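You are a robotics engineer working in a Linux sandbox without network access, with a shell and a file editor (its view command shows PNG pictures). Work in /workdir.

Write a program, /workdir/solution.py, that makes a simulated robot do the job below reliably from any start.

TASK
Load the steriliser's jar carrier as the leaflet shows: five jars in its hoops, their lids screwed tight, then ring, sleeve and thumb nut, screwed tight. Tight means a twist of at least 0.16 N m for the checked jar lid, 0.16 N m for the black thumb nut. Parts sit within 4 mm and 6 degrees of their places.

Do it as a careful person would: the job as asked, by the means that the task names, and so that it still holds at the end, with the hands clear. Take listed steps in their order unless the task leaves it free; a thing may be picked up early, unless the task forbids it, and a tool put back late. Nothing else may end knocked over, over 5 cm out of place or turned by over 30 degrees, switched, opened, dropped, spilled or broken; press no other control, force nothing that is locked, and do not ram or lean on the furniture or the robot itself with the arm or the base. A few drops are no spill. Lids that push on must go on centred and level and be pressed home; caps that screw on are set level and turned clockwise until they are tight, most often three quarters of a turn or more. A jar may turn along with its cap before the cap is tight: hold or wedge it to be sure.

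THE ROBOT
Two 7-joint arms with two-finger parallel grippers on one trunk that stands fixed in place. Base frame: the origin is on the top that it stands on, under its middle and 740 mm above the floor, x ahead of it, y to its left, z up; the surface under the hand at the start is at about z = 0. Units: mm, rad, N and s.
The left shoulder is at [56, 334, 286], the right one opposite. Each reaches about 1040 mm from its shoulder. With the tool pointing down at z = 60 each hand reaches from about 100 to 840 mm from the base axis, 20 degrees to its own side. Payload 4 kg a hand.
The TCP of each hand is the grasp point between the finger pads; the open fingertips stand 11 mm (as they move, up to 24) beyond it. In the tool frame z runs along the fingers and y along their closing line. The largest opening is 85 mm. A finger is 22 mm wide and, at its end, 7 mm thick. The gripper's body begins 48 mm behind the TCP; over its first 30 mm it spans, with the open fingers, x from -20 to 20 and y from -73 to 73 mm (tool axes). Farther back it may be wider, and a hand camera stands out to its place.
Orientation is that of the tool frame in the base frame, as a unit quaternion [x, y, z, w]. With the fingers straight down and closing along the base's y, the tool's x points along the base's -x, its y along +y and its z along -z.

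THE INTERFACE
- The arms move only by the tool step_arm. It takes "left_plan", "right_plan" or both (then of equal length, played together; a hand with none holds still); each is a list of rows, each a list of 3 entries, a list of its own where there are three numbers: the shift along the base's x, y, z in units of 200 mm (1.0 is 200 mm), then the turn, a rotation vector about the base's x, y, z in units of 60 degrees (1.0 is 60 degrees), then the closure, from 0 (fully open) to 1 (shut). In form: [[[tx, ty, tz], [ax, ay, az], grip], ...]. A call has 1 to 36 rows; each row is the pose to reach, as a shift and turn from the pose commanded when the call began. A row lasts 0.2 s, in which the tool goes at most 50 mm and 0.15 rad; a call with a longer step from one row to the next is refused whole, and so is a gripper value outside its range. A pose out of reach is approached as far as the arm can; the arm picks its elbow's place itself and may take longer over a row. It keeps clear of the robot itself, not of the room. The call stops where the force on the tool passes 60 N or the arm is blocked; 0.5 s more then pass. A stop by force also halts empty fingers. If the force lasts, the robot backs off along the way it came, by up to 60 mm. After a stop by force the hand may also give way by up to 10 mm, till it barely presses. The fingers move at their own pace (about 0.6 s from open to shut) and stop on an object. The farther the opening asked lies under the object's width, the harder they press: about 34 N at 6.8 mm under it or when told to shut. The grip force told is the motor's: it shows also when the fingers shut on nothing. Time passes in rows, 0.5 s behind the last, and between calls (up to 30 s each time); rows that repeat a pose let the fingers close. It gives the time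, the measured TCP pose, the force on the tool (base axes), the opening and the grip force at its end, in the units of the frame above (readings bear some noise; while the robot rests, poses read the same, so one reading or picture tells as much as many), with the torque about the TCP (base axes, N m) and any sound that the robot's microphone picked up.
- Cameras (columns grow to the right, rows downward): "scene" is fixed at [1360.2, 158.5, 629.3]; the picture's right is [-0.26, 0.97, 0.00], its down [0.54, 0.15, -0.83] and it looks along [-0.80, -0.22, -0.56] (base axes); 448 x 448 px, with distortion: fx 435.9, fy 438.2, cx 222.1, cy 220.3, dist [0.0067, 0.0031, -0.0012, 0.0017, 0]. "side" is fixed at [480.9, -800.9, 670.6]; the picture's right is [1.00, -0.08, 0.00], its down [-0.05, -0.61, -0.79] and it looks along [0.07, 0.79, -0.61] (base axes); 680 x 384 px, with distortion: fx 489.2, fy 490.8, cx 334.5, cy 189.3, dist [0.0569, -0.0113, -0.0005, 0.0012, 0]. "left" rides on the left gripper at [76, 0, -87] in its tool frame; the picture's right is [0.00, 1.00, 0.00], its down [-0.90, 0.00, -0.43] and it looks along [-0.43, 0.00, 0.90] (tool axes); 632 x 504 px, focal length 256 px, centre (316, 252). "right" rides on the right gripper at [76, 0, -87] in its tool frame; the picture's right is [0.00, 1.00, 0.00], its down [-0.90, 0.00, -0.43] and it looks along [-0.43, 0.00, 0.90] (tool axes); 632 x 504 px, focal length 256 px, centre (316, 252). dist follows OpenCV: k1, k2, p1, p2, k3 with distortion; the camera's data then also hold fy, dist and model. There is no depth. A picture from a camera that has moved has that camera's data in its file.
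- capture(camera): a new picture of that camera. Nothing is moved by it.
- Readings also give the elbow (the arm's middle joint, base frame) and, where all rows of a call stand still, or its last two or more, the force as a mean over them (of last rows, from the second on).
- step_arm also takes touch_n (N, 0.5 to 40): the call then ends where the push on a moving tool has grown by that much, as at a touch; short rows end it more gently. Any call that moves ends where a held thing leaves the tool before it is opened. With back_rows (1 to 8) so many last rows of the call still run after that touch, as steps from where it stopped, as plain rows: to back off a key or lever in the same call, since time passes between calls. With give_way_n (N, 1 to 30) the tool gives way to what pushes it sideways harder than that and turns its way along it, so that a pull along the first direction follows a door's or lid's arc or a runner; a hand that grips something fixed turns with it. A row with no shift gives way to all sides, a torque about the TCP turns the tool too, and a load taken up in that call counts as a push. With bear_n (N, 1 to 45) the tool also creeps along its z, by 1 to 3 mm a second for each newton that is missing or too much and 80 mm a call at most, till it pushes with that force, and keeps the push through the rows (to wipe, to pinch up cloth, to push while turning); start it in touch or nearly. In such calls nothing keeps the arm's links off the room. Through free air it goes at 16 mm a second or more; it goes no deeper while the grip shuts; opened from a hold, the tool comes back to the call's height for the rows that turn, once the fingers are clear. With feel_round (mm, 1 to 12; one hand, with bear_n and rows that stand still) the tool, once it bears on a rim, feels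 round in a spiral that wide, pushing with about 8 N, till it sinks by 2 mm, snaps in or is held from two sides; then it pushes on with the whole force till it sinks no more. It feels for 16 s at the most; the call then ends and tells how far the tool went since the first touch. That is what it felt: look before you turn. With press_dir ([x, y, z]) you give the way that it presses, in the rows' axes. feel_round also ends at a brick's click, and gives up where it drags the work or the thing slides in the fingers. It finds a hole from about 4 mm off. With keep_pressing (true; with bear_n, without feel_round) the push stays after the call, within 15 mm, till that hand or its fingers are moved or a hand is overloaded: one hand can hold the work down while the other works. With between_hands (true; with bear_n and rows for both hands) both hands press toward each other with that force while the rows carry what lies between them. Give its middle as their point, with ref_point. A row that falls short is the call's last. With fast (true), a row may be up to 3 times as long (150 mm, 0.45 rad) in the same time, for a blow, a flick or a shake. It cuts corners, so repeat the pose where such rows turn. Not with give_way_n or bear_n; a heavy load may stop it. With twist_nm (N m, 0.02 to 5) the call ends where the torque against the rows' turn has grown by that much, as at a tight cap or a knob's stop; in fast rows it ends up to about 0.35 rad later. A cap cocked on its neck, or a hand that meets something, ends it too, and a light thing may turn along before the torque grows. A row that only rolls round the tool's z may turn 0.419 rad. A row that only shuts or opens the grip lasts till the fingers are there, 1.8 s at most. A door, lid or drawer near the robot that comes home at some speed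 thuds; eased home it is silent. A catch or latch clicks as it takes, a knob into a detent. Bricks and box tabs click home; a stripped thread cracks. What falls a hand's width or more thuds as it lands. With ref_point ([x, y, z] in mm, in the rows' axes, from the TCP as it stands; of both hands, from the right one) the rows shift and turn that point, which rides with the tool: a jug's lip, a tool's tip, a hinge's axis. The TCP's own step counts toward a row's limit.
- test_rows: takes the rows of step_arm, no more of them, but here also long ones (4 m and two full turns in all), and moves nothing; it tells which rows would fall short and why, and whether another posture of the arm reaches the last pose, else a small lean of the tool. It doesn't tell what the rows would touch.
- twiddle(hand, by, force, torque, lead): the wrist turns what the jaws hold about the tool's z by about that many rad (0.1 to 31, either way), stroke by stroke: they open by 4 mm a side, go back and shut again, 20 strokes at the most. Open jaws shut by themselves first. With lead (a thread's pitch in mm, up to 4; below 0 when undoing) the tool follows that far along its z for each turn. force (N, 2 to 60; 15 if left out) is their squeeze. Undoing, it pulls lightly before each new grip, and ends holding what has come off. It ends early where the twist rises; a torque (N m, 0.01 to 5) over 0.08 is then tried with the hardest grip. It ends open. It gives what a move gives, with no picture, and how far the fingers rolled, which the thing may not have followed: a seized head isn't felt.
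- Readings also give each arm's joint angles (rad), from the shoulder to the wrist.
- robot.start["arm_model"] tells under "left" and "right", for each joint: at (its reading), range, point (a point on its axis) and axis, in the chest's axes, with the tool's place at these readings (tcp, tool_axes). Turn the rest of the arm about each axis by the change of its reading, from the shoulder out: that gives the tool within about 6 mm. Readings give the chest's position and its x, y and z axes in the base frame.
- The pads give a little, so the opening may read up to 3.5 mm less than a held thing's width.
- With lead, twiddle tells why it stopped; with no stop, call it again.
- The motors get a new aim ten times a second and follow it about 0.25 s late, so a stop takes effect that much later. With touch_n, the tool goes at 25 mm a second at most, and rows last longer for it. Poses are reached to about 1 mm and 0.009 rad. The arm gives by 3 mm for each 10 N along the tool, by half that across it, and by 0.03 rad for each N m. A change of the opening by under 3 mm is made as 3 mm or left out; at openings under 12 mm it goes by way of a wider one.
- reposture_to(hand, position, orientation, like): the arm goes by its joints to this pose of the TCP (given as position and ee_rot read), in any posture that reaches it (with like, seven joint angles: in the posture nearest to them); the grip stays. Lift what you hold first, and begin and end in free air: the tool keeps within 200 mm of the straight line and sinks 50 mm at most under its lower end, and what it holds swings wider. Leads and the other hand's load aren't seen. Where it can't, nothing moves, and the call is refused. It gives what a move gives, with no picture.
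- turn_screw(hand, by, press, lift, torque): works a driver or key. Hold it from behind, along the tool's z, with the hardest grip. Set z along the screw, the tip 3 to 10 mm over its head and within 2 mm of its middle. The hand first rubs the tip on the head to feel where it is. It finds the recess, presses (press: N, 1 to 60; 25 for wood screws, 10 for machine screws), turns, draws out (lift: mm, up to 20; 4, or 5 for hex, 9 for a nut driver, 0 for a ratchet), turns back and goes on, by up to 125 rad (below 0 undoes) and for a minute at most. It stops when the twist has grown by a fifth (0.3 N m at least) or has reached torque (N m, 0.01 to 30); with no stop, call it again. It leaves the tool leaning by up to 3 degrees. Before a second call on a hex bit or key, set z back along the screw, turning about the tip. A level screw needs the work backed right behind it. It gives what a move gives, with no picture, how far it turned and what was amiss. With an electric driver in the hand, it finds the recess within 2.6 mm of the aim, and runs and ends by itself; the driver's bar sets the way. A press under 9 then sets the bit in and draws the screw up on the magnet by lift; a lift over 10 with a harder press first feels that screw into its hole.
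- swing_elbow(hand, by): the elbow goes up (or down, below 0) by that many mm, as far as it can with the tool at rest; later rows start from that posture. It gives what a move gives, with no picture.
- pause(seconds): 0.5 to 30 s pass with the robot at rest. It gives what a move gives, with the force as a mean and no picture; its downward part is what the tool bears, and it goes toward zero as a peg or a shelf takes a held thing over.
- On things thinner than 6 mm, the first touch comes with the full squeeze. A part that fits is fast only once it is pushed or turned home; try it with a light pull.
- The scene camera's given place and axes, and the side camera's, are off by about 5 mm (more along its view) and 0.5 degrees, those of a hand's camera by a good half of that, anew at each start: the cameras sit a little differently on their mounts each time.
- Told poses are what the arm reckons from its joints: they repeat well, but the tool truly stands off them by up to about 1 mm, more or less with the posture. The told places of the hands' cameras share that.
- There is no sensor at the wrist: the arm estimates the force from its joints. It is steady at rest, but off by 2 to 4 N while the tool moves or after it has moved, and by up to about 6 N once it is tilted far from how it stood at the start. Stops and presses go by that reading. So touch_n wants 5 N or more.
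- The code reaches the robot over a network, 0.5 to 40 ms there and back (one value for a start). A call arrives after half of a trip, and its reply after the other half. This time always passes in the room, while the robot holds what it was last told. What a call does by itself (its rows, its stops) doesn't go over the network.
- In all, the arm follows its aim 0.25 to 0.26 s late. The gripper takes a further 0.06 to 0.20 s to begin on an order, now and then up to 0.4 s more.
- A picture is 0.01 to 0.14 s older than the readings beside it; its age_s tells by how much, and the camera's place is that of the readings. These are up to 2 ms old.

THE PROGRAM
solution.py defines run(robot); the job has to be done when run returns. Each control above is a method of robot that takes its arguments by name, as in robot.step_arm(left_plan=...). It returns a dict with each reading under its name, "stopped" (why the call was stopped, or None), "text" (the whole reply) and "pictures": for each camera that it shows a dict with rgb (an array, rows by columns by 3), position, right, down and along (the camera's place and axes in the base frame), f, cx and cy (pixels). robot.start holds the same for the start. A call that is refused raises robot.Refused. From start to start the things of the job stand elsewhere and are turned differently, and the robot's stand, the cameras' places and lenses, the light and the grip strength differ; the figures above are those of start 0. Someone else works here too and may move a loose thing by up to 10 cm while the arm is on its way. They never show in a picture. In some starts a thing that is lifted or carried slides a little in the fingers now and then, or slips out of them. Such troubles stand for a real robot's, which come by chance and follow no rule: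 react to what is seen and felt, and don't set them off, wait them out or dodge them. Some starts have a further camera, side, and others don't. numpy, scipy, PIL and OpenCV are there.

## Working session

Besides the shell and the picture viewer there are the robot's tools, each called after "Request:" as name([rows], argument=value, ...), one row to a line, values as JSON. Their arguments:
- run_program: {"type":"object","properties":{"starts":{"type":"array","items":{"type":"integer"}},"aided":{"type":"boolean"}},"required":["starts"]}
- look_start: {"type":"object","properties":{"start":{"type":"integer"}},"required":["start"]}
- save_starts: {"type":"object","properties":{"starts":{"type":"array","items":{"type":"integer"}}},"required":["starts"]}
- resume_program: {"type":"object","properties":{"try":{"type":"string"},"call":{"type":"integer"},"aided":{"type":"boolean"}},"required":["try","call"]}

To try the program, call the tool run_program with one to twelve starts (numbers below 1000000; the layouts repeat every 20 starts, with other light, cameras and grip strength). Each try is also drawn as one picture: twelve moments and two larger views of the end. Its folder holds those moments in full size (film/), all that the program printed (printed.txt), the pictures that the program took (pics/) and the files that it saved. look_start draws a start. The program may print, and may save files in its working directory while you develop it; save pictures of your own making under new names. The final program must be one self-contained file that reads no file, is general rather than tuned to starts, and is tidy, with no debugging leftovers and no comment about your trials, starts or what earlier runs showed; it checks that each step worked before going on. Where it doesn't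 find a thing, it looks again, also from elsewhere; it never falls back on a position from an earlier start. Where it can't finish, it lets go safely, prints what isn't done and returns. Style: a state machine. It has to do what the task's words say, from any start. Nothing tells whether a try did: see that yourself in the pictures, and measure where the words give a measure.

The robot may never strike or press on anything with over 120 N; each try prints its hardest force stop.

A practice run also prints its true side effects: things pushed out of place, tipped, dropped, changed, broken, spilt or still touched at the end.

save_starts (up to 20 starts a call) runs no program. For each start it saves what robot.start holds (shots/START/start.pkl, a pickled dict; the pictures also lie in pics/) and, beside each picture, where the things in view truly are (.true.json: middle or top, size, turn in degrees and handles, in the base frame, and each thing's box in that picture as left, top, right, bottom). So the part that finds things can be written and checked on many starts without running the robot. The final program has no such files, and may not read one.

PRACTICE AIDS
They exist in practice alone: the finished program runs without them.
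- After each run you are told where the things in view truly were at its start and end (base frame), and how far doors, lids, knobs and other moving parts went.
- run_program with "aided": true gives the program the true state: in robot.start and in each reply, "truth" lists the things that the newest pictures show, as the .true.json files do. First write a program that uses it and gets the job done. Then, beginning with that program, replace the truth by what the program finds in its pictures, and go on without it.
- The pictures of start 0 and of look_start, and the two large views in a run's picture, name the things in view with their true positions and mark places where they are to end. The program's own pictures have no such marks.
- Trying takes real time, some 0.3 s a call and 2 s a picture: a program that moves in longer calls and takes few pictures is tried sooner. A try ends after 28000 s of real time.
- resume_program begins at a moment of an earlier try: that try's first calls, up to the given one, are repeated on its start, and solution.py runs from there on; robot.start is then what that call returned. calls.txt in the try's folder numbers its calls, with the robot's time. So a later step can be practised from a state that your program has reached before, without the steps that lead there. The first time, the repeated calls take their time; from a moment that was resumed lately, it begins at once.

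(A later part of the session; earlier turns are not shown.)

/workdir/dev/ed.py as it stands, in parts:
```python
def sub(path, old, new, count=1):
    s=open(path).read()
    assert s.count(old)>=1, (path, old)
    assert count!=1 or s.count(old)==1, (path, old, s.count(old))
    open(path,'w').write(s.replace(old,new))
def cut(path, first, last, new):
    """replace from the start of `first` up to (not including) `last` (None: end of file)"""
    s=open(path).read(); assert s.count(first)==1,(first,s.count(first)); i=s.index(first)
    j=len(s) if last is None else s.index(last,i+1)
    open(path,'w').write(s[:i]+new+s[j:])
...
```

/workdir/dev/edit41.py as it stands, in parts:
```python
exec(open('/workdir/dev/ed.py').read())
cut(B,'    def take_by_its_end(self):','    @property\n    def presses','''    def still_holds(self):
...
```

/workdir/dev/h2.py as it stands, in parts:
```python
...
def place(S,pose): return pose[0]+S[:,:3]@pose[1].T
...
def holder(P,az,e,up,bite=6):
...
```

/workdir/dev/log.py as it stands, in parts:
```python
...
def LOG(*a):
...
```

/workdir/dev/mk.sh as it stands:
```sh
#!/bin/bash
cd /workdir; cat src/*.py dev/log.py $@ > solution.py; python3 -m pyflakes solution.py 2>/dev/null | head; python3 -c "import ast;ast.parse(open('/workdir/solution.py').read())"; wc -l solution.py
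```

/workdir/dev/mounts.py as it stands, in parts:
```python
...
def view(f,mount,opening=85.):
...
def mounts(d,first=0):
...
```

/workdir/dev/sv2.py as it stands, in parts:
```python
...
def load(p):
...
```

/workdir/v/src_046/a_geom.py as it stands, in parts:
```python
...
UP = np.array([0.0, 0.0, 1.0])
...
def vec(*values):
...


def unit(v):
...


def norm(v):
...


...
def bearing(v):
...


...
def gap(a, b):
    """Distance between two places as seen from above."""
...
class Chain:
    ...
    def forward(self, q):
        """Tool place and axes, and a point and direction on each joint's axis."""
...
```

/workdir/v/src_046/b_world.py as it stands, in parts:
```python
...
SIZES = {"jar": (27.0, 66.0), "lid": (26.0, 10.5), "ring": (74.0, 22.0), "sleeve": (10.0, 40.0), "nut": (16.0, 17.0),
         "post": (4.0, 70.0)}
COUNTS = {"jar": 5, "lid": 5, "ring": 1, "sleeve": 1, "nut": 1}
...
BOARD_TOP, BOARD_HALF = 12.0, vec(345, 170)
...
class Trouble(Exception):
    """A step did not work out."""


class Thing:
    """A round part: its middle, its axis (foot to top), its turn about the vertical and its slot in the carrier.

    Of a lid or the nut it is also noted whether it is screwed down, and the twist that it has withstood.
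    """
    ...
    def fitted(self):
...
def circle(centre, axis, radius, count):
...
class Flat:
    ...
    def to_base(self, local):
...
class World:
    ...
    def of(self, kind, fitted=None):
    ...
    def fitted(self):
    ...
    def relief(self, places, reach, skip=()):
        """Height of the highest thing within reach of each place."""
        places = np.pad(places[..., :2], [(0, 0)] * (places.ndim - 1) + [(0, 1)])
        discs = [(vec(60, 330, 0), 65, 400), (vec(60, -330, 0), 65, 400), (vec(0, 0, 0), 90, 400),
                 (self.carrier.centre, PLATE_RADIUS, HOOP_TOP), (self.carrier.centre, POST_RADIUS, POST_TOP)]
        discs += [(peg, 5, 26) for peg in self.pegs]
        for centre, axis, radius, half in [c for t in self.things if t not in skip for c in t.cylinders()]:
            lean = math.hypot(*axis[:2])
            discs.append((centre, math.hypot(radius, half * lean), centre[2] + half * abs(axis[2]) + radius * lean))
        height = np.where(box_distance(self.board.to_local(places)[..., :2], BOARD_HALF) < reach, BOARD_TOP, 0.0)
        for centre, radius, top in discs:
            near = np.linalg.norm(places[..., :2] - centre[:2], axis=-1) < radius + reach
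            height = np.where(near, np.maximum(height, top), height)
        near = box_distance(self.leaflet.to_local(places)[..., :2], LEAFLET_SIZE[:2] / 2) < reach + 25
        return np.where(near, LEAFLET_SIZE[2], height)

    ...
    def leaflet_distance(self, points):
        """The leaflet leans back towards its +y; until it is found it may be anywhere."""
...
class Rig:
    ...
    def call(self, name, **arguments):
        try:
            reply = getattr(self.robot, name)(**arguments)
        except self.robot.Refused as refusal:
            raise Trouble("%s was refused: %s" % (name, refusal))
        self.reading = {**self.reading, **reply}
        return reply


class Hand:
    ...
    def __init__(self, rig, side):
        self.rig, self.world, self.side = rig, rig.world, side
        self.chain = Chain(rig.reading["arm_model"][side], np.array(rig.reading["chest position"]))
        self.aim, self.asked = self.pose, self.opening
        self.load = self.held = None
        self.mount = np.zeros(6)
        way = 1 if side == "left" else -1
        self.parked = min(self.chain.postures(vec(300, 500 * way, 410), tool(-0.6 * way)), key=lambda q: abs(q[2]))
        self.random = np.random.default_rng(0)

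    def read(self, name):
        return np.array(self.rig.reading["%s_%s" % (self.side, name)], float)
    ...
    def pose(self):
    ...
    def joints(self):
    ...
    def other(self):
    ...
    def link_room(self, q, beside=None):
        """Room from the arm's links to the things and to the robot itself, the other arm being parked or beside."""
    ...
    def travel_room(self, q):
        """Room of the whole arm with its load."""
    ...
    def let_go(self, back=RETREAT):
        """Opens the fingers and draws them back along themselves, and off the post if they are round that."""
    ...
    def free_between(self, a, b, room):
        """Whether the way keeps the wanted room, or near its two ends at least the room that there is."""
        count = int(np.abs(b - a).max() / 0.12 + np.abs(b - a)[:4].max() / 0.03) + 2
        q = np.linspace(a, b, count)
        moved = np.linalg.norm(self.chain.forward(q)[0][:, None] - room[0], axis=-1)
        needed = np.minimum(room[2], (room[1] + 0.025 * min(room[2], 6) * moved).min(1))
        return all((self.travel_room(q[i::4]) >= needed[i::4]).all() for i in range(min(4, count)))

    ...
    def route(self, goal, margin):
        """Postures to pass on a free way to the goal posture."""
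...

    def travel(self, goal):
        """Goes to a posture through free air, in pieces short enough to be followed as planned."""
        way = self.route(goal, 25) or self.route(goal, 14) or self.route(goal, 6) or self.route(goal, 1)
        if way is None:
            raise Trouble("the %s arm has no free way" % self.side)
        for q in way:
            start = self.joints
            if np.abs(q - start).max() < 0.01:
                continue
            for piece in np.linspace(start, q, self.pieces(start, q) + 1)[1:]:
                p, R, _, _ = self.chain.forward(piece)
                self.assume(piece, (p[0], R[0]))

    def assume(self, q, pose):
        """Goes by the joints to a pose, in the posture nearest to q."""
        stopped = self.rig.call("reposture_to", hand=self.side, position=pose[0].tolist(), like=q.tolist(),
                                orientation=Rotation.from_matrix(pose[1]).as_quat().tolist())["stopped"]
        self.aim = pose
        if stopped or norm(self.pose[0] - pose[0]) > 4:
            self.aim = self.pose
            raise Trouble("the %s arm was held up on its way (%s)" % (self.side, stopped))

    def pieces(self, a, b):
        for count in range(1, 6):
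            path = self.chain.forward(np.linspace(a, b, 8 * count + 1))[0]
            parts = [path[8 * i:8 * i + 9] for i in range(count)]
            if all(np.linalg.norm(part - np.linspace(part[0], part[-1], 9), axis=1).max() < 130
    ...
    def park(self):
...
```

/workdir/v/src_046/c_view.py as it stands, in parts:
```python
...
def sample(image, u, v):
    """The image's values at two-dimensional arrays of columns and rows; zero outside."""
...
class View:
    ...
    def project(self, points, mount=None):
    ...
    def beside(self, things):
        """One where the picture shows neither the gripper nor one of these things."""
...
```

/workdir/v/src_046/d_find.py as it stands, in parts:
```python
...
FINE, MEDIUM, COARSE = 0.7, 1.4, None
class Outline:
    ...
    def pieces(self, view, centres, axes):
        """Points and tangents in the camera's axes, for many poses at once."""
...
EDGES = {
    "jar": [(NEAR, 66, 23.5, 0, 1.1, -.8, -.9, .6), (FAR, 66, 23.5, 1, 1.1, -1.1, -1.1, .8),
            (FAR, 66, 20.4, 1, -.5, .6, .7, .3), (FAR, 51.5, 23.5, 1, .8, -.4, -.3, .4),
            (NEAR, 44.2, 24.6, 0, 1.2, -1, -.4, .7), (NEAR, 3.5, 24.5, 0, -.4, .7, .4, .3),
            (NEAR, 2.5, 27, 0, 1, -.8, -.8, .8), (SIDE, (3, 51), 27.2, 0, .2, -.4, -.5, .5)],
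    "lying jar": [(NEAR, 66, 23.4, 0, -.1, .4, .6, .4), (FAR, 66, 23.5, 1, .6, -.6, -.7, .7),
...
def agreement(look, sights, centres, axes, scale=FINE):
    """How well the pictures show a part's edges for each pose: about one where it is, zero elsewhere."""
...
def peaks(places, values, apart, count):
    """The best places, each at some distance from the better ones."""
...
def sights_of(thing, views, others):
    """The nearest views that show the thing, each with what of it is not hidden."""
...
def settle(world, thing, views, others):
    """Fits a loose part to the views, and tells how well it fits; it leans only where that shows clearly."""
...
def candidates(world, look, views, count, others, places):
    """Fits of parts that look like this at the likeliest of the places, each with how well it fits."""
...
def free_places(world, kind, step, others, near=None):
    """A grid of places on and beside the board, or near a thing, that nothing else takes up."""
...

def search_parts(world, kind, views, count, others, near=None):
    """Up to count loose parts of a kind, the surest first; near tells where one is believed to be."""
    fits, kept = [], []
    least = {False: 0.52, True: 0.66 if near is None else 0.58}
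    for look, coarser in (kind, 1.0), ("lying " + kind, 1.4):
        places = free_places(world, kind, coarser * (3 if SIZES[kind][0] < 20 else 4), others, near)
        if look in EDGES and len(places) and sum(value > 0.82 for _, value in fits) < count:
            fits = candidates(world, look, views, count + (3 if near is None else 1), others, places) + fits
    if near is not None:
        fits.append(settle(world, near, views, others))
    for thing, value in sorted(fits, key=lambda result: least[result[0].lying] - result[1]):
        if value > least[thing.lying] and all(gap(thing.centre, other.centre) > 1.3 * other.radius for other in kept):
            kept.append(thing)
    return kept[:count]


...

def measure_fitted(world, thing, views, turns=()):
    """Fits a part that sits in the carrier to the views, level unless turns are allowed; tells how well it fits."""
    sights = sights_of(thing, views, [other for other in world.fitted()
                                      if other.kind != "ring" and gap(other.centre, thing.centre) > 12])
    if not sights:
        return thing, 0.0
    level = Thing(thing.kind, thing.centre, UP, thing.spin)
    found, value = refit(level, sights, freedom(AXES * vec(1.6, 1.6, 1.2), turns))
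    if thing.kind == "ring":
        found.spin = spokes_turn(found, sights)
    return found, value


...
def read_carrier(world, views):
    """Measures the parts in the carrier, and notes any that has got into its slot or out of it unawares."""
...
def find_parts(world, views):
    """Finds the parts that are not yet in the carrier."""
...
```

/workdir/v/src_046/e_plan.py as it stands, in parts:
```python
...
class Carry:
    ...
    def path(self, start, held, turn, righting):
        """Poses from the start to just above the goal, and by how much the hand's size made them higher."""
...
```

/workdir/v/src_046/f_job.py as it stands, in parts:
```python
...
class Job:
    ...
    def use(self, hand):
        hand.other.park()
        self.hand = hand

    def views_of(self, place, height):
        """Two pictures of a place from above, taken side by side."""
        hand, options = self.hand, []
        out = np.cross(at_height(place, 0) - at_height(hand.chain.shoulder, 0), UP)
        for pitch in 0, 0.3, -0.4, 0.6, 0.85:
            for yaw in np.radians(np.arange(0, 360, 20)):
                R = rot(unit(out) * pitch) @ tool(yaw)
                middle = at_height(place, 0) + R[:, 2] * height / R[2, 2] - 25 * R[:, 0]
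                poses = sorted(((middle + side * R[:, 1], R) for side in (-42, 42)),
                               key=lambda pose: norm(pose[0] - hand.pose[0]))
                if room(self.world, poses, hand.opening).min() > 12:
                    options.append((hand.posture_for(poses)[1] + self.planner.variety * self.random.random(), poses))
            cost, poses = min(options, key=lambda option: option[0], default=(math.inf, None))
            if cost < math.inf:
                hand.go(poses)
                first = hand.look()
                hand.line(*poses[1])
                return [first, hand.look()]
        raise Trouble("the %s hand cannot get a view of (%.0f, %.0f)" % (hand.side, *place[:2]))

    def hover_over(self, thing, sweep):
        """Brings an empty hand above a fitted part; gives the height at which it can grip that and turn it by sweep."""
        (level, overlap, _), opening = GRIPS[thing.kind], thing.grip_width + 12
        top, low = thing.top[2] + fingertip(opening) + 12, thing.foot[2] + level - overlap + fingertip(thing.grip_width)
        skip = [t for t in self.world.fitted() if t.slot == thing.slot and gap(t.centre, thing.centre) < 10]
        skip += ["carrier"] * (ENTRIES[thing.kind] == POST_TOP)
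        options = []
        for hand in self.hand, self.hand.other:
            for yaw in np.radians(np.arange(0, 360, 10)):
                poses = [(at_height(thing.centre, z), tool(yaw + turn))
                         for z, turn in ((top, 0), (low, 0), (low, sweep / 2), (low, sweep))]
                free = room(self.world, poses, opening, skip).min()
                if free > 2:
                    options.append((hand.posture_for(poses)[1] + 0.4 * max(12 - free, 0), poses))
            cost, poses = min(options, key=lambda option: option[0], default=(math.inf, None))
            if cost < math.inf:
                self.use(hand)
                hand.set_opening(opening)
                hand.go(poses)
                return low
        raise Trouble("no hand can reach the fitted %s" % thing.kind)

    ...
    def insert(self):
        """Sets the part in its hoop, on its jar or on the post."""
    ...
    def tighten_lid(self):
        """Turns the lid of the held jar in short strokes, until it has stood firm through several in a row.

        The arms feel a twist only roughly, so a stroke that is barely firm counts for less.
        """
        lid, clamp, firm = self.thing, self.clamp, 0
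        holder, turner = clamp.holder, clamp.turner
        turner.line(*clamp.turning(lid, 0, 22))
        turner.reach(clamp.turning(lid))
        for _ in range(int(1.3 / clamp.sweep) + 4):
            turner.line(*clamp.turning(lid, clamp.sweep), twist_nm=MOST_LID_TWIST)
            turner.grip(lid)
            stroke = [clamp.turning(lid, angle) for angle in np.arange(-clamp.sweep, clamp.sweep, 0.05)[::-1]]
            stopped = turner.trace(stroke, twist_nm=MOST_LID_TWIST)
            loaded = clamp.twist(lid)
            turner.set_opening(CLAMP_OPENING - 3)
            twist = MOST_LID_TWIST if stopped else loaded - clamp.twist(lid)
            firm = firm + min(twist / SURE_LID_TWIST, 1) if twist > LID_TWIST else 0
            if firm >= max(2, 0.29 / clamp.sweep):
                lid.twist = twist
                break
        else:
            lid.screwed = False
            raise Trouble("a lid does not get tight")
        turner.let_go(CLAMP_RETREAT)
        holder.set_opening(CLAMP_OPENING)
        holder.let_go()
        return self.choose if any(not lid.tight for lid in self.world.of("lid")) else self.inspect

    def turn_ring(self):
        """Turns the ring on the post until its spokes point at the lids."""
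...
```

Request:
resume_program(try="046_start306", call=72, aided=true)

```text
start 306: the program ran to its end; ended at 272 s after 33 calls; force stops 0; side effects: none; picture: runs/047_start306/film.png
truly, at the start (base frame, mm): jar carrier middle [485.0, -130.0, 92.0], turned 90.0 degrees; small rillettes jar middle [676.0, -428.0, 45.0], turned -108.0 degrees; small rillettes jar middle [650.0, -345.0, 45.0], turned 90.0 degrees; small rillettes jar middle [650.0, -260.0, 45.0], turned 90.0 degrees; small rillettes jar middle [571.0, -453.0, 45.0], turned 121.0 degrees; small rillettes jar middle [565.0, -305.0, 45.0], turned 90.0 degrees; clamping ring middle [505.0, 102.0, 23.0], turned 92.0 degrees; wooden sleeve middle [669.0, 261.0, 20.0], turned -5.0 degrees; checked jar lid middle [669.0, -187.0, 17.0], turned 9.0 degrees; checked jar lid middle [480.0, -310.0, 17.0], turned 21.0 degrees; checked jar lid middle [655.0, 0.0, 17.0], turned 90.0 degrees; checked jar lid middle [655.0, 85.0, 17.0], turned 90.0 degrees; checked jar lid middle [562.0, 231.0, 13.0], turned -179.0 degrees; black thumb nut middle [492.0, 247.0, 9.0], turned -13.0 degrees; jar board middle [520.0, -130.0, 13.0], turned 90.0 degrees; leaflet middle [185.0, -43.0, 133.0], turned 94.0 degrees
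truly, at the end (base frame, mm): jar carrier middle [485.0, -130.0, 92.0], turned 90.0 degrees; small rillettes jar middle [676.0, -428.0, 45.0], turned -108.0 degrees; small rillettes jar middle [650.0, -345.0, 45.0], turned 90.0 degrees; small rillettes jar middle [648.0, -201.0, 51.0], turned 81.0 degrees; small rillettes jar middle [571.0, -453.0, 45.0], turned 121.0 degrees; small rillettes jar middle [420.0, -129.0, 53.0], turned 108.0 degrees; clamping ring middle [505.0, 102.0, 23.0], turned 92.0 degrees; wooden sleeve middle [669.0, 261.0, 20.0], turned -5.0 degrees; checked jar lid middle [681.0, -174.0, 17.0], turned 1.0 degrees; checked jar lid middle [480.0, -310.0, 17.0], turned 21.0 degrees; checked jar lid middle [655.0, 0.0, 17.0], turned 90.0 degrees; checked jar lid middle [655.0, 85.0, 17.0], turned 90.0 degrees; checked jar lid middle [562.0, 231.0, 13.0], turned -179.0 degrees; black thumb nut middle [492.0, 247.0, 9.0], turned -13.0 degrees; jar board middle [520.0, -130.0, 13.0], turned 90.0 degrees; leaflet middle [185.0, -43.0, 133.0], turned 94.0 degrees
```

```bash
cd /workdir && grep -E "search_parts|stray|WORLD|TRUTH|TROUBLE" runs/047_start306/log.txt | cut -c1-900; python3 - <<'E'
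import json
R=json.load(open('/workdir/runs/047_start306/rec.json'))
for t in R[1]['truth']:
    if t['k'] in('jar',) and abs(t['centre'][1]+201)<5: print(t)
E
cat > /tmp/hook.py <<'E'

def RESUME(j):
    for h in j.rig.hands: LOG(h.side,h.joints,h.pose[0],h.pose[1].ravel(),h.opening,'parked',h.parked,'low',h.chain.low,'high',h.chain.high)
    _pickle.dump({k:v for k,v in j.rig.reading.items() if k!='pictures'},open('reading.pkl','wb'))
    j.start=lambda: None
E
dev/mk.sh /tmp/hook.py
```

```text
  237   search_parts ring at (504.7, 100.9, 23.0), tilted 0 deg v0.00 
  244   search_parts jar at (674.9, -426.9, 45.0), tilted 0 deg v0.00  | jar at (648.9, -344.2, 45.0), tilted 0 deg v0.00  | jar at (570.3, -452.0, 45.0), tilted 0 deg v0.00 
  245   search_parts lid at (654.2, 0.2, 17.2), tilted 0 deg v0.00  | lid at (654.3, 85.1, 17.2), tilted 0 deg v0.00  | lid at (561.7, 230.5, 12.7), tilted 17 deg v0.00  | lid at (479.4, -309.1, 17.2), tilted 0 deg v0.00  | lid at (680.5, -172.6, 17.2), tilted 0 deg v0.00 
  246   search_parts nut at (491.6, 246.9, 8.5), tilted 0 deg v0.00 
  248   search_parts sleeve at (668.5, 260.7, 20.0), tilted 0 deg v0.00 
  248 WORLD [ring at (504.7, 100.9, 23.0), tilted 0 deg, jar at (674.9, -426.9, 45.0), tilted 0 deg, jar at (648.9, -344.2, 45.0), tilted 0 deg, jar at (570.3, -452.0, 45.0), tilted 0 deg, lid at (654.2, 0.2, 17.2), tilted 0 deg, lid at (654.3, 85.1, 17.2), tilted 0 deg, lid at (561.7, 230.5, 12.7), tilted 17 deg, lid at (479.4, -309.1, 17.2), tilted 0 deg, lid at (680.5, -172.6, 17.2), tilted 0 deg, nut at (491.6, 246.9, 8.5), tilted 0 deg, sleeve at (668.5, 260.7, 20.0), tilted 0 deg]
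  248 TRUTH [('carrier', [485.0, -130.0, 92.0], 0), ('jar', [676.0, -428.0, 45.0], 0), ('jar', [650.0, -345.0, 45.0], 0), ('jar', [648.0, -201.0, 51.0], 19), ('jar', [571.0, -453.0, 45.0], 0), ('jar', [420.0, -129.0, 53.0], 0), ('ring', [505.0, 102.0, 23.0], 0), ('sleeve', [669.0, 261.0, 20.0], 0), ('lid', [681.0, -174.0, 17.0], 0), ('lid', [480.0, -310.0, 17.0], 0), ('lid', [655.0, 0.0, 17.0], 0), ('lid', [655.0, 85.0, 17.0], 0), ('lid', [562.0, 231.0, 13.0], 17), ('nut', [492.0, 247.0, 9.0], 0), ('board', [520.0, -130.0, 13.0], 0), ('leaflet', [185.0, -43.0, 133.0], 0)]
{'name': 'small rillettes jar', 'centre': [648.0, -201.0, 51.0], 'size': [54.0, 54.0, 66.0], 'yaw': 81.0, 'tilt': 19, 'foot_top_z': [8.0, 95.0], 'k': 'jar'}
2538 solution.py
```

Request:
resume_program(try="046_start311", call=518, aided=true)

```text
start 311: the program ran to its end; ended at 827 s after 0 calls; force stops 0; side effects: none; picture: runs/048_start311/film.png
truly, at the start (base frame, mm): jar carrier middle [463.0, -10.0, 92.0], turned 45.0 degrees; small rillettes jar middle [318.0, -216.0, 45.0], turned 142.0 degrees; small rillettes jar middle [250.0, -264.0, 45.0], turned 92.0 degrees; small rillettes jar middle [488.0, -219.0, 45.0], turned 45.0 degrees; small rillettes jar middle [291.0, -131.0, 45.0], turned 130.0 degrees; small rillettes jar middle [410.0, -294.0, 45.0], turned 120.0 degrees; clamping ring middle [633.0, 110.0, 23.0], turned 45.0 degrees; wooden sleeve middle [745.0, 246.0, 20.0], turned 137.0 degrees; checked jar lid middle [555.0, -159.0, 17.0], turned 45.0 degrees; checked jar lid middle [615.0, -99.0, 17.0], turned 45.0 degrees; checked jar lid middle [736.0, -42.0, 14.0], turned 147.0 degrees; checked jar lid middle [780.0, 32.0, 17.0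], turned 135.0 degrees; checked jar lid middle [716.0, 315.0, 5.0], turned 135.0 degrees; black thumb nut middle [817.0, 140.0, 11.0], turned 85.0 degrees; leaflet middle [252.0, 195.0, 133.0], turned 43.0 degrees; jar board middle [488.0, -35.0, 13.0], turned 45.0 degrees
truly, at the end (base frame, mm): jar carrier middle [463.0, -11.0, 92.0], turned 45.0 degrees; small rillettes jar middle [494.0, 50.0, 53.0], turned 18.0 degrees; small rillettes jar middle [529.0, -21.0, 53.0], turned -22.0 degrees; small rillettes jar middle [417.0, 35.0, 53.0], turned 4.0 degrees; small rillettes jar middle [405.0, -42.0, 53.0], turned 48.0 degrees; small rillettes jar middle [475.0, -75.0, 53.0], turned -20.0 degrees; clamping ring middle [634.0, 110.0, 23.0], turned 45.0 degrees; wooden sleeve middle [745.0, 246.0, 20.0], turned 137.0 degrees; checked jar lid middle [405.0, -42.0, 83.0], turned 32.0 degrees; checked jar lid middle [475.0, -75.0, 83.0], turned 161.0 degrees; checked jar lid middle [529.0, -21.0, 83.0], turned -69.0 degrees; checked jar lid middle [494.0, 50.0, 83.0], turned 117.0 degrees; checked jar lid middle [417.0, 35.0, 83.0], turned -150.0 degrees; black thumb nut middle [817.0, 141.0, 11.0], turned 85.0 degrees; jar board middle [488.0, -35.0, 13.0], turned 45.0 degrees; leaflet middle [252.0, 195.0, 133.0], turned 43.0 degrees
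truly, parts that move: nutcracker lever turns from 0 (shut) to 77 (open) degrees: 0 at the start, 0 to 0 on the way, 0 at the end
```

```bash
cd /workdir; cut -c1-500 runs/048_start311/log.txt; python3 - <<'E'
import pickle,json
r=pickle.load(open('/workdir/runs/048_start311/reading.pkl','rb')); print(r.keys()); print(r.get('text'))
for n in sorted(__import__('glob').glob('/workdir/runs/046_start311/pics/*.json'),key=lambda p:int(p.split('/')[-1].split('_')[0]))[-4:]:
    j=json.load(open(n)); print(n[-16:],j['position'],j['along'],j['right'])
E
sed -n 527,545p runs/046_start311/calls.txt
```

```text
 1132 left [ 1.5   0.41 -0.08  1.88  1.2   1.37  0.86] [342.  -48.1 330. ] [-0.43 -0.09  0.9  -0.04  1.    0.08 -0.9  -0.   -0.43] 62.8 parked [-0.62 -0.05  0.    1.58  0.    1.61 -1.92] low [-3.05 -2.2  -3.05  0.03 -3.05 -2.04 -3.05] high [3.05 2.2  3.05 2.53 3.05 2.04 3.05]
 1132 right [ 0.62  0.45 -0.1   1.63  0.05  1.06 -0.38] [411.8 -40.1 202.7] [ 0.94  0.35  0.    0.35 -0.94  0.    0.    0.   -1.  ] 60.8 parked [-0.62 -0.05  0.    1.58  0.    1.61 -1.92] low [-3.05 -2.2  -3.05  0.03 -3.05 -2.04 -3.05] high [3.05 2.2  3.05 2.53 3.05 2.04 3.05]
 1132 END troubles 0
dict_keys(['stopped', 'text', 'time', 'left_position', 'left_ee_rot', 'left_wrist_force', 'left_torque', 'left_gripper_width', 'left_gripper_force', 'left_joint angles', 'left_elbow', 'right_position', 'right_ee_rot', 'right_wrist_force', 'right_torque', 'right_gripper_width', 'right_gripper_force', 'right_joint angles', 'right_elbow', 'chest position', 'chest axes', 'truth', 'arm_model'])
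time: 827.3
left_position: [342.0, -48.1, 330.0]
left_ee_rot: [-0.038, 0.844, 0.024, 0.534]
left_wrist_force: [1.9, -0.2, 3.1]
left_torque: [0.01, 0.15, -0.28]
left_gripper_width: 62.8
left_gripper_force: 0.1
left_joint angles: [1.499, 0.415, -0.082, 1.883, 1.203, 1.368, 0.86]
left_elbow: [78.1, 161.3, 670.9]
right_position: [411.8, -40.1, 202.7]
right_ee_rot: [0.984, 0.176, 0.0, 0.0]
right_wrist_force: [0.0, -0.3, 1.6]
right_torque: [0.05, -0.01, 0.13]
right_gripper_width: 60.8
right_gripper_force: 0.1
right_joint angles: [0.62, 0.45, -0.096, 1.632, 0.049, 1.063, -0.377]
right_elbow: [212.0, -228.1, 664.9]
chest position: [-0.1, -0.0, 285.9]
chest axes: [[1.0, 0.0, 0.0], [0.0, 1.0, 0.0], [0.0, 0.0, 1.0]]
s/545_right.json [493.2, -75.5, 300.0] [-0.4284, -0.0534, -0.9021] [0.1195, -0.9929, 0.0021]
s/547_right.json [488.2, -30.8, 244.2] [-0.4289, -0.0549, -0.9017] [0.1187, -0.993, 0.0041]
s/577_right.json [478.2, -40.9, 328.1] [-0.33, 0.2749, -0.9031] [-0.6399, -0.7685, -0.0001]
s/581_right.json [435.0, -72.1, 327.6] [-0.2171, 0.3687, -0.9039] [-0.8666, -0.4989, 0.0047]
```

```bash
cd /workdir && python3 dev/hook.py runs/044_start231/state_476.pkl > /tmp/hook_w.py; cp /tmp/hook_w.py /tmp/hook.py; cat >> /tmp/hook.py <<'E'
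_R0=RESUME
def RESUME(j):
    _R0(j); L,R=j.rig.hands
    LOG('room',L.link_room(L.joints[None],R.joints),R.link_room(R.joints[None],L.joints))
    def attempt(name,f):
        try: f(); LOG('OK',name); return True
        except Trouble as t: LOG('FAIL',name,t); return False
    def probe():
        way=L.route(L.parked,25) or L.route(L.parked,14) or L.route(L.parked,6) or L.route(L.parked,1)
        LOG('way',way)
        a=L.joints; q=way[0]
        LOG('rooms',L.travel_room(np.linspace(a,q,11)))
        for share in 1,.5,.25,.1:
            m=a+(q-a)*share; p,Rm,_,_=L.chain.forward(m)
            if attempt('left share %s'%share,lambda:L.assume(m,(p[0],Rm[0]))): break
        attempt('right park',R.park)
        attempt('left park',L.park)
    j.start=probe
E
dev/mk.sh /tmp/hook.py
```

```text
2563 solution.py
```

Request:
resume_program(try="046_start311", call=518, aided=true)

```text
start 311: the program ran to its end; ended at 843 s after 3 calls; force stops 0; side effects: none; picture: runs/049_start311/film.png
truly, at the start (base frame, mm): jar carrier middle [463.0, -10.0, 92.0], turned 45.0 degrees; small rillettes jar middle [318.0, -216.0, 45.0], turned 142.0 degrees; small rillettes jar middle [250.0, -264.0, 45.0], turned 92.0 degrees; small rillettes jar middle [488.0, -219.0, 45.0], turned 45.0 degrees; small rillettes jar middle [291.0, -131.0, 45.0], turned 130.0 degrees; small rillettes jar middle [410.0, -294.0, 45.0], turned 120.0 degrees; clamping ring middle [633.0, 110.0, 23.0], turned 45.0 degrees; wooden sleeve middle [745.0, 246.0, 20.0], turned 137.0 degrees; checked jar lid middle [555.0, -159.0, 17.0], turned 45.0 degrees; checked jar lid middle [615.0, -99.0, 17.0], turned 45.0 degrees; checked jar lid middle [736.0, -42.0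, 14.0], turned 147.0 degrees; checked jar lid middle [780.0, 32.0, 17.0], turned 135.0 degrees; checked jar lid middle [716.0, 315.0, 5.0], turned 135.0 degrees; black thumb nut middle [817.0, 140.0, 11.0], turned 85.0 degrees; leaflet middle [252.0, 195.0, 133.0], turned 43.0 degrees; jar board middle [488.0, -35.0, 13.0], turned 45.0 degrees
truly, at the end (base frame, mm): jar carrier middle [463.0, -11.0, 92.0], turned 45.0 degrees; small rillettes jar middle [494.0, 50.0, 53.0], turned 18.0 degrees; small rillettes jar middle [529.0, -21.0, 53.0], turned -22.0 degrees; small rillettes jar middle [417.0, 35.0, 53.0], turned 4.0 degrees; small rillettes jar middle [405.0, -42.0, 53.0], turned 48.0 degrees; small rillettes jar middle [475.0, -75.0, 53.0], turned -20.0 degrees; clamping ring middle [634.0, 110.0, 23.0], turned 45.0 degrees; wooden sleeve middle [745.0, 246.0, 20.0], turned 137.0 degrees; checked jar lid middle [405.0, -42.0, 83.0], turned 32.0 degrees; checked jar lid middle [475.0, -75.0, 83.0], turned 161.0 degrees; checked jar lid middle [529.0, -21.0, 83.0], turned -69.0 degrees; checked jar lid middle [494.0, 50.0, 83.0], turned 117.0 degrees; checked jar lid middle [417.0, 35.0, 83.0], turned -150.0 degrees; black thumb nut middle [817.0, 141.0, 11.0], turned 85.0 degrees; cheese mill crank middle [178.0, 733.0, 280.0], turned to -0.0 degrees (shut 0.0, open 360.0); cheese mill middle [178.0, 723.0, 245.0], turned -135.0 degrees
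truly, parts that move: cheese mill crank turns from 0 (shut) to 360 (open) degrees: -0 at the start, -0 to -0 on the way, -0 at the end
```

```bash
cd /workdir && cut -c1-400 runs/049_start311/log.txt
```

```text
    2 room [41.67] [41.67]
    2 way [array([ 1.11,  0.17, -0.3 ,  1.77,  0.56,  1.34,  0.58]), array([ 0.75, -0.02, -0.32,  1.97,  0.5 ,  1.1 , -0.21]), array([ 0.64, -0.24, -0.27,  2.01,  0.78,  1.08, -0.54]), array([-0.62, -0.05,  0.  ,  1.58,  0.  ,  1.61, -1.92])]
    3 rooms [41.67 39.24 39.42 41.85 46.1  48.91 51.72 55.84 61.07 65.24 65.38]
    5    #2 repo l t830 [274.1 27.0 317.2] yaw 60 tilt 28.9 Fz 1.0 Tz -0.51 w 62.8 0.0     
    5 OK left share 1
    9    #3 repo r t836 [300.0 -499.8 410.2] yaw 34 tilt 0.2 Fz 1.8 Tz 0.16 w 60.8 0.0     
    9 OK right park
   14    #4 repo l t843 [300.2 499.9 410.1] yaw -34 tilt 0.2 Fz 1.2 Tz -0.07 w 62.8 0.0     
   14 OK left park
   14 END troubles 0
```

```bash
cd /workdir && cat > dev/edit42.py <<'E'
exec(open('/workdir/dev/ed.py').read())
sub(B,'''    """A step did not work out."""

''','''    """A step did not work out."""


class Refusal(Trouble):
    """The robot turned a call down, and nothing has moved."""

''')
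sub(B,'raise Trouble("%s was refused: %s" % (name, refusal))','raise Refusal("%s was refused: %s" % (name, refusal))')
sub(B,'''        self.random = np.random.default_rng(0)

    def read(self''','''        self.random, self.refused = np.random.default_rng(0), []

    def read(self''')
sub(B,'''        q = np.linspace(a, b, count)
        moved =''','''        q = np.linspace(a, b, count)
        if any(np.linalg.norm(q - (c + d) / 2, axis=1).min() < norm(d - c) / 4 for c, d in self.refused):
            return False
        moved =''')
cut(B,'    def travel(self, goal):','    def assume(self','''    def travel(self, goal):
        """Goes to a posture through free air, and by another way where the robot refuses a piece of one."""
        self.refused = []
        while len(self.refused) < 4:
            way = self.route(goal, 25) or self.route(goal, 14) or self.route(goal, 6) or self.route(goal, 1)
            if way is None:
                break
            if all(self.go_straight(q) for q in way):
                return
        raise Trouble("the %s arm has no free way" % self.side)

    def go_straight(self, goal):
        """Goes evenly by the joints, in pieces short enough to be followed as planned; tells whether it got there."""
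        start = self.joints
        if np.abs(goal - start).max() < 0.01:
            return True
        for piece in np.linspace(start, goal, self.pieces(start, goal) + 1)[1:]:
            p, R, _, _ = self.chain.forward(piece)
            try:
                self.assume(piece, (p[0], R[0]))
            except Refusal:
                self.refused.append((self.joints, piece))
                return False
        return True

''')
sub(F,'''        hand.other.park()
        self.hand = hand
''','''        """Has the other arm get out of this hand's way; if it is hemmed in, this one makes room for it first."""
        try:
            hand.other.park()
        except Trouble:
            hand.park()
            hand.other.park()
        self.hand = hand
''')
sub(F,'''        hand, options = self.hand, []
        out = np.cross''','''        hand, options = self.hand, []
        self.use(hand)
        out = np.cross''')
sub(F,'''        holder.let_go()
        return self.choose if''','''        holder.let_go()
        self.use(holder)
        holder.park()
        return self.choose if''')
sub(F,'''            for hand in self.hand, self.hand.other:
                hand.park()
''','''            self.use(self.hand.other)
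            self.hand.park()
''')
E
python3 dev/edit42.py; sed -n 270,304p src/d_find.py; cat dev/mock.py | head -80; cat dev/par.sh
```

```text
    return max(results, key=lambda result: result[1])


def on_its_collar(world, nut, sights):
    """The best fit near a leaning nut's pose in which its collar touches the ground, and how well it fits."""
    floor = world.floor(nut.foot + COLLAR_RADIUS * unit(at_height(nut.axis, 0)))

    def poses(tries):
        axes = Rotation.from_rotvec(tries[:, 2:] @ across(nut.axis)).apply(nut.axis)
        z = floor + COLLAR_RADIUS * np.hypot(*axes[:, :2].T) + nut.height / 2 * axes[:, 2]
        return np.column_stack([tries[:, :2], z]), axes

    best, value = climb(lambda tries: agreement("nut", sights, *poses(tries)), (*nut.centre[:2], 0, 0),
                        (2, 2, 0.1, 0.1), 10, 80)
    return Thing("nut", *(column[0] for column in poses(best[None]))), value


def sights_of(thing, views, others):
    """The nearest views that show the thing, each with what of it is not hidden."""
    views = sorted((view for view in views if view.shows(thing.centre)),
                   key=lambda view: norm(view.camera()[0] - thing.centre))
    return [(view, in_sight(view, thing, others)) for view in views[:5]]


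def plain_in(view, thing, others):
    """Whether one picture by itself shows the thing."""
    return fit(thing, [(view, in_sight(view, thing, others))], freedom(AXES * 0.5), FINE, 4, 40)[1] > 0.45


def settle(world, thing, views, others):
    """Fits a loose part to the views, and tells how well it fits; it leans only where that shows clearly."""
    sights = sights_of(thing, views, others)
    if not sights:
        return thing, 0.0
    give = 0.07 if thing.kind in ("lid", "nut") or thing.leaning else 0.02
exec(open('/workdir/dev/q1.py').read().replace("__name__=='__main__'","False"))
class Mock:
    class Refused(Exception): pass
    def __init__(s,n):
        s.start=pickle.load(open('/workdir/shots/%d/start.pkl'%n,'rb')); s.w,_=make(n); s.t=0; s.n=0; s.warn=[]
    def rep(s,H,q,w=None,f=None,stopped=None,**k):
        p,R,_,_=H.chain.forward(q); d=H.side+'_'; s.n+=1
        r={d+'position':p[0],d+'ee_rot':Rotation.from_matrix(R[0]).as_quat(),d+'joint angles':np.array(q),'stopped':stopped}
        if w is not None: r[d+'gripper_width']=w; r[d+'gripper_force']=f
        r.update({d+a:b for a,b in k.items()}); return r
    def reposture_to(s,hand,position,orientation,like):
        H=s.job.rig.hands[hand=='right']; s.t+=1+3*np.abs(H.joints-like).max(); return s.rep(H,np.array(like))
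    def pause(s,seconds): return {'stopped':None}
    def twiddle(s,hand,**k): H=s.job.rig.hands[hand=='right']; return s.rep(H,H.joints,47,0,'rose to the torque asked for')
    def step_arm(s,left_plan=None,right_plan=None,**k):
        H=s.job.rig.hands[left_plan is None]; rows=left_plan or right_plan; p0,R0=H.aim; q=H.joints; last=(p0,R0); st=None
        for sh,tu,g in rows:
            pose=(p0+200*np.array(sh),rot(np.array(tu)*np.pi/3)@R0); d=rotvec(pose[1]@last[1].T)
            assert norm(pose[0]-last[0])<=50 and (norm(d)<=0.15 or norm(d)<=.419 and norm(np.cross(d,R0[:,2]))<0.005),(pose,last); last=pose
            q1,ok=H.chain.refine(q,*pose,15)
            if ok[0] and H.chain.slack(q1)[0]>0: q=q1[0]
            else: s.warn.append('REACH %s'%s.now); break
        s.t+=0.5+0.2*len(rows); w=85*(1-g); f=0
        if k.get('touch_n')==6: q=H.chain.refine(q,last[0]+UP*{'insert':9,'set_down':18}.get(s.now,6),last[1])[0][0]; st='force changed'
        for t in s.job.world.things:
            tip=last[0]+last[1][:,2]*16
            if w<t.grip_width and norm(np.cross(tip-t.centre,t.axis))<15 and abs((tip-t.centre)@t.axis)<t.height/2+3 and abs(w+8-t.grip_width)<3.5: w=t.grip_width; f=34
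        if H.load is not None and w<H.load.grip_width: w=H.load.grip_width; f=34
        return s.rep(H,q,w,f,st,wrist_force=[0,0,0],torque=[0,0,0.5*(f>0 and H is s.job.hand)])
def _parts(world,views):
    if not world.things: world.things=M.w.things
def _furn(world,views): world.board,world.leaflet,world.pegs=M.w.board,M.w.leaflet,M.w.pegs
def _loc(world,views): world.carrier=M.w.carrier
find_parts,find_furniture,locate_carrier=_parts,_furn,_loc
track_carrier=read_carrier=lambda *a:None
carrier_shows=lambda *a:True
measure_fitted=lambda w,t,v,*a:(t,1)
calibrate=lambda v,c:c
search_parts=lambda w,k,v,c,o,near:[Thing(k,M.job.thing.centre,M.job.thing.axis,M.job.thing.spin)]
measure_held=lambda t,v,R:(t,1)
plain_in=lambda *a:True
spokes_turn=lambda r,s:r.spin
Hand.look=lambda self:types.SimpleNamespace(mount=self.mount,clear=None)
for _n in 'survey inspect choose fetch carry set_down topple insert screw_lid back_off hold_jar shift_carrier tighten_lid turn_ring screw_nut recover leave'.split():
    def _w(name,f):
        def g(self): M.now=name; M.seq.append(name[:2]+self.hand.side[0].upper()); return f(self)
        g.__name__=name; setattr(Job,name,g)
    _w(_n,getattr(Job,_n))
import collections,io,contextlib
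if __name__=='__main__':
  for s in map(int,sys.argv[1:]):
    t0=time.time(); M=Mock(s%20); M.seq=[]; M.job=Job(M); out=io.StringIO()
    with contextlib.redirect_stdout(out): M.job.run()
    msgs=collections.Counter(l for l in out.getvalue().split('\n') if l and 'is loaded' not in l)
    print(s%20,'sim %.0f cpu %.0f tr %d'%(M.t,time.time()-t0,M.job.transfers),M.warn[:3] or '',dict(msgs) or '',flush=True)
#!/bin/bash
export OMP_NUM_THREADS=1 OPENBLAS_NUM_THREADS=1
python3 $1 $(seq 20 29) > /tmp/a.txt 2>&1 & python3 $1 $(seq 30 39) > /tmp/b.txt 2>&1; wait; cat /tmp/a.txt /tmp/b.txt | sed 's/  */ /g'
```

```bash
cd /workdir && cp -al runs/047_* v/data/; cat > dev/lj.py <<'E'
import sys,time; sys.path.insert(0,'/workdir/dev')
exec(open('/workdir/dev/mounts.py').read().split("if __name__")[0])
Thing.__repr__=lambda self:"%s at (%.1f, %.1f, %.1f), tilted %.0f deg to %.0f" % (self.kind, *self.centre, math.degrees(self.tilt),math.degrees(bearing(self.axis)))
import pickle
d='046_start306'
M,w,_=mounts(d)
def V(names):
    return [view('/workdir/runs/%s/pics/%03d_%s.json'%(d,int(n[:-1]),'left' if n[-1]=='l' else 'right'),M['left' if n[-1]=='l' else 'right'],85. if n[-1]=='l' else 38.) for n in names]
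views=V('93r 95r 98r 101r 103r 108l 110l 112l 115l 117l'.split())
read_carrier(w,views[-2:]); find_parts(w,views); print(w.things)
places=free_places(w,'jar',4,w.fitted())
for t,v in candidates(w,'jar',views,7,w.fitted(),places): print(t,round(v,2))
pickle.dump((w,views),open('/tmp/lj.pkl','wb'))
E
time python3 dev/lj.py
```

```text
[jar at (419.8, -129.0, 53.2), tilted 0 deg to 0, ring at (505.0, 101.5, 23.0), tilted 0 deg to 0, jar at (649.2, -344.4, 45.0), tilted 0 deg to 0, jar at (570.4, -452.0, 45.0), tilted 0 deg to 0, jar at (674.9, -427.3, 45.0), tilted 0 deg to 0, lid at (654.5, 85.1, 17.2), tilted 0 deg to 0, lid at (561.9, 230.5, 12.7), tilted 17 deg to 90, lid at (479.5, -308.9, 17.2), tilted 0 deg to 0, lid at (654.6, 0.6, 17.2), tilted 0 deg to 0, lid at (680.9, -172.3, 17.2), tilted 0 deg to 0, nut at (491.6, 246.9, 8.5), tilted 0 deg to 0, sleeve at (668.7, 260.6, 20.0), tilted 0 deg to 0]
jar at (649.2, -344.4, 45.0), tilted 0 deg to 0 0.82
jar at (570.4, -452.0, 45.0), tilted 0 deg to 0 0.74
jar at (642.0, -207.0, 45.0), tilted 0 deg to 0 0.42
jar at (674.9, -427.3, 45.0), tilted 0 deg to 0 0.6
jar at (557.3, 238.2, 33.0), tilted 0 deg to 0 0.25
jar at (605.4, -546.1, 33.0), tilted 0 deg to 0 0.0
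jar at (571.8, -471.3, 33.0), tilted 0 deg to 0 0.26
real	0m28.910s
user	0m32.868s
sys	0m1.520s
```

```bash
cd /workdir && cat > dev/edit43.py <<'E'
exec(open('/workdir/dev/ed.py').read())
cut(D,'def search_parts(','def measure_fitted(','''def tilted_fits(world, guess, most, views, others):
    """Fits of a part that rests on or against something near a guess, with its axis turned by up to most."""
    axes = Rotation.random(int(150 / (1 - math.cos(most)) ** 0.5), random_state=0).apply(UP)
    axes = axes[axes @ guess.axis >= math.cos(most)]
    around = np.array(list(itertools.product((-7, 0, 7), repeat=3)))
    centres, axes = np.repeat(guess.centre + around, len(axes), axis=0), np.tile(axes, (len(around), 1))
    values = agreement(guess.look, sights_of(guess, views, others), centres, axes, COARSE)
    return [settle(world, Thing(guess.kind, centres[i], axes[i]), views, others) for i in np.argsort(-values)[:3]]


def surest(fits, least):
    """Of fits that reach the least value for a standing or a lying part, the best at each place, the best first."""
    kept = []
    for thing, value in sorted(fits, key=lambda result: least[result[0].lying] - result[1]):
        if value > least[thing.lying] and all(gap(thing.centre, other.centre) > 1.3 * other.radius for other in kept):
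            kept.append(thing)
    return kept


def search_parts(world, kind, views, count, others, near=None):
    """Up to count loose parts of a kind, the surest first; near tells where one is believed to be."""
    fits, least = [], vec(0.52, 0.66 if near is None else 0.58)
    for look, coarser in (kind, 1.0), ("lying " + kind, 1.4):
        places = free_places(world, kind, coarser * (3 if SIZES[kind][0] < 20 else 4), others, near)
        if look in EDGES and len(places) and sum(value > 0.82 for _, value in fits) < count:
            fits = candidates(world, look, views, count + (3 if near is None else 1), others, places) + fits
    if near is not None:
        fits.append(settle(world, near, views, others))
    if kind == "jar":
        for guess in surest(fits, least - 0.35)[len(surest(fits, least)):count + 1]:
            if len(surest(fits, least)) < count:
                fits += tilted_fits(world, guess, 0.55, views, others)
    return surest(fits, least)[:count]


def stray_lid(world, views, others):
    """A lid that rests on or against something, at any tilt, looked for where most views show red; or None."""
    places = np.stack(np.meshgrid(np.arange(-540, 540, 8), np.arange(-270, 310, 8), np.arange(12, 112, 8)), -1)
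    places = world.board.to_base(places.reshape(-1, 3))
    places = places[world.leaflet_distance(places) > 5]
    lids = [other for other in others if other.kind == "lid"]
    redness = sum(sample(view.redness() * view.beside(lids), *view.project(places).T[..., None]) for view in views)
    lid, value = max((result for place in peaks(places, redness[:, 0], 25, 5)
                      for result in tilted_fits(world, Thing("lid", place), np.pi, views, others)),
                     key=lambda result: result[1])
    return lid if value > 0.6 and all(norm(lid.centre - other.centre) > 20 for other in lids) else None


''')
E
python3 dev/edit43.py; python3 - <<'E'
import math,numpy as np
for most in (math.pi,.55): n=int(150/(1-math.cos(most))**.5); print(n,n*(1-math.cos(most))/2)
E
```

```text
106 106.0
390 28.75771819839639
```

```bash
cd /workdir && cat > dev/edit43.py <<'E'
exec(open('/workdir/dev/ed.py').read())
cut(D,'def tilted_fits(','def measure_fitted(','''def propped_fits(world, guess, axes, views, others):
    """Fits of a part that rests on or against something near a guess, starting from the likeliest of these axes."""
    around = np.array(list(itertools.product((-7, 0, 7), repeat=3)))
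    centres, axes = np.repeat(guess.centre + around, len(axes), axis=0), np.tile(axes, (len(around), 1))
    values = agreement(guess.look, sights_of(guess, views, others), centres, axes, COARSE)
    return [settle(world, Thing(guess.kind, centres[i], axes[i]), views, others) for i in np.argsort(-values)[:3]]


def surest(fits, least_standing, least_lying):
    """Of the fits that are good enough, the best one at each place; the surest first."""
    kept, least = [], {False: least_standing, True: least_lying}
    for thing, value in sorted(fits, key=lambda result: least[result[0].lying] - result[1]):
        if value > least[thing.lying] and all(gap(thing.centre, other.centre) > 1.3 * other.radius for other in kept):
            kept.append(thing)
    return kept


def search_parts(world, kind, views, count, others, near=None):
    """Up to count loose parts of a kind, the surest first; near tells where one is believed to be."""
    fits, least = [], vec(0.52, 0.66 if near is None else 0.58)
    for look, coarser in (kind, 1.0), ("lying " + kind, 1.4):
        places = free_places(world, kind, coarser * (3 if SIZES[kind][0] < 20 else 4), others, near)
        if look in EDGES and len(places) and sum(value > 0.82 for _, value in fits) < count:
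            fits = candidates(world, look, views, count + (3 if near is None else 1), others, places) + fits
    if near is not None:
        fits.append(settle(world, near, views, others))
    for doubtful in surest(fits, *least - 0.35)[len(surest(fits, *least)):count + 2]:
        if kind == "jar" and len(surest(fits, *least)) < count:
            axes = [unit(axis) for k in (1, 2, 3) for axis in circle(doubtful.axis, doubtful.axis, 0.2 * k, 6 * k)]
            fits += propped_fits(world, doubtful, axes, views, others)
    return surest(fits, *least)[:count]


def stray_lid(world, views, others):
    """A lid that rests on or against something, at any tilt, looked for where most views show red; or None."""
    places = np.stack(np.meshgrid(np.arange(-540, 540, 8), np.arange(-270, 310, 8), np.arange(12, 112, 8)), -1)
    places = world.board.to_base(places.reshape(-1, 3))
    places = places[world.leaflet_distance(places) > 5]
    lids = [other for other in others if other.kind == "lid"]
    redness = sum(sample(view.redness() * view.beside(lids), *view.project(places).T[..., None]) for view in views)
    axes = Rotation.random(150, random_state=0).apply(UP)
    fits = [result for place in peaks(places, redness[:, 0], 25, 5)
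            for result in propped_fits(world, Thing("lid", place), axes, views, others)]
    lid, value = max(fits, key=lambda result: result[1])
    return lid if value > 0.6 and all(norm(lid.centre - other.centre) > 20 for other in lids) else None


''')
sub(B,'''        """Height of the highest thing within reach of each place."""''','''        """Height of the highest thing within reach of each place; a jar that has not been found may stand anywhere."""''')
sub(B,'''        for centre, radius, top in discs:
''','''        if len(self.of("jar")) < COUNTS["jar"]:
            height[...] = BOARD_TOP + math.hypot(2 * SIZES["jar"][0], SIZES["jar"][1])
        for centre, radius, top in discs:
''')
E
python3 dev/edit43.py; cat > dev/lj2.py <<'E'
import sys,time,pickle
exec(open('/workdir/dev/mounts.py').read().split("if __name__")[0])
Thing.__repr__=lambda self:"%s at (%.1f, %.1f, %.1f), tilted %.0f deg to %.0f" % (self.kind, *self.centre, math.degrees(self.tilt),math.degrees(bearing(self.axis)))
w,views=pickle.load(open('/tmp/lj.pkl','rb'))
_p=propped_fits
def propped_fits(w,g,*a):
    r=_p(w,g,*a); print('  propped',g,'->',[(t,round(v,2)) for t,v in r]); return r
for n in 4,5:
    t0=time.time(); print(search_parts(w,'jar',views,n,w.fitted()),time.time()-t0)
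t0=time.time(); print(search_parts(w,'jar',views[2:],4,w.fitted()),time.time()-t0)
E
python3 dev/lj2.py
```

```text
  propped jar at (642.0, -207.0, 45.0), tilted 0 deg to 0 -> [(jar at (647.2, -200.7, 49.8), tilted 19 deg to -134, 0.94), (jar at (647.2, -200.7, 49.9), tilted 19 deg to -134, 0.94), (jar at (642.1, -207.0, 45.0), tilted 0 deg to 0, 0.42)]
[jar at (647.2, -200.7, 49.8), tilted 19 deg to -134, jar at (649.2, -344.4, 45.0), tilted 0 deg to 0, jar at (570.4, -452.0, 45.0), tilted 0 deg to 0, jar at (674.9, -427.3, 45.0), tilted 0 deg to 0] 15.342457056045532
  propped jar at (642.0, -207.0, 45.0), tilted 0 deg to 0 -> [(jar at (647.2, -200.7, 49.8), tilted 19 deg to -134, 0.94), (jar at (647.2, -200.7, 49.9), tilted 19 deg to -134, 0.94), (jar at (642.1, -207.0, 45.0), tilted 0 deg to 0, 0.42)]
  propped jar at (623.0, -519.2, 33.0), tilted 0 deg to 0 -> [(jar at (616.0, -526.2, 26.0), tilted 11 deg to 0, 0.0), (jar at (616.0, -526.2, 26.0), tilted 11 deg to 60, 0.0), (jar at (616.0, -526.2, 26.0), tilted 11 deg to 120, 0.0)]
  propped jar at (557.3, 238.2, 33.0), tilted 0 deg to 0 -> [(jar at (557.3, 238.2, 33.0), tilted 0 deg to 0, 0.25), (jar at (562.1, 231.3, 22.1), tilted 12 deg to 132, 0.39), (jar at (561.1, 231.7, 24.7), tilted 11 deg to 127, 0.39)]
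  propped jar at (510.1, 129.1, 39.0), tilted 90 deg to -104 -> [(jar at (512.4, 128.4, 39.0), tilted 90 deg to -102, 0.34), (jar at (512.3, 128.6, 39.0), tilted 90 deg to -102, 0.35), (jar at (514.9, 127.6, 39.0), tilted 90 deg to -105, 0.27)]
[jar at (647.2, -200.7, 49.8), tilted 19 deg to -134, jar at (649.2, -344.4, 45.0), tilted 0 deg to 0, jar at (570.4, -452.0, 45.0), tilted 0 deg to 0, jar at (674.9, -427.3, 45.0), tilted 0 deg to 0] 14.258342742919922
  propped jar at (641.6, -207.6, 45.0), tilted 0 deg to 0 -> [(jar at (646.6, -200.7, 51.1), tilted 19 deg to -135, 0.9), (jar at (646.5, -200.7, 51.2), tilted 19 deg to -135, 0.9), (jar at (641.7, -207.6, 45.0), tilted 0 deg to 0, 0.37)]
[jar at (646.6, -200.7, 51.1), tilted 19 deg to -135, jar at (649.2, -344.4, 45.0), tilted 0 deg to 0, jar at (570.4, -452.1, 45.0), tilted 0 deg to 0, jar at (674.9, -427.3, 45.0), tilted 0 deg to 0] 11.620848655700684
```

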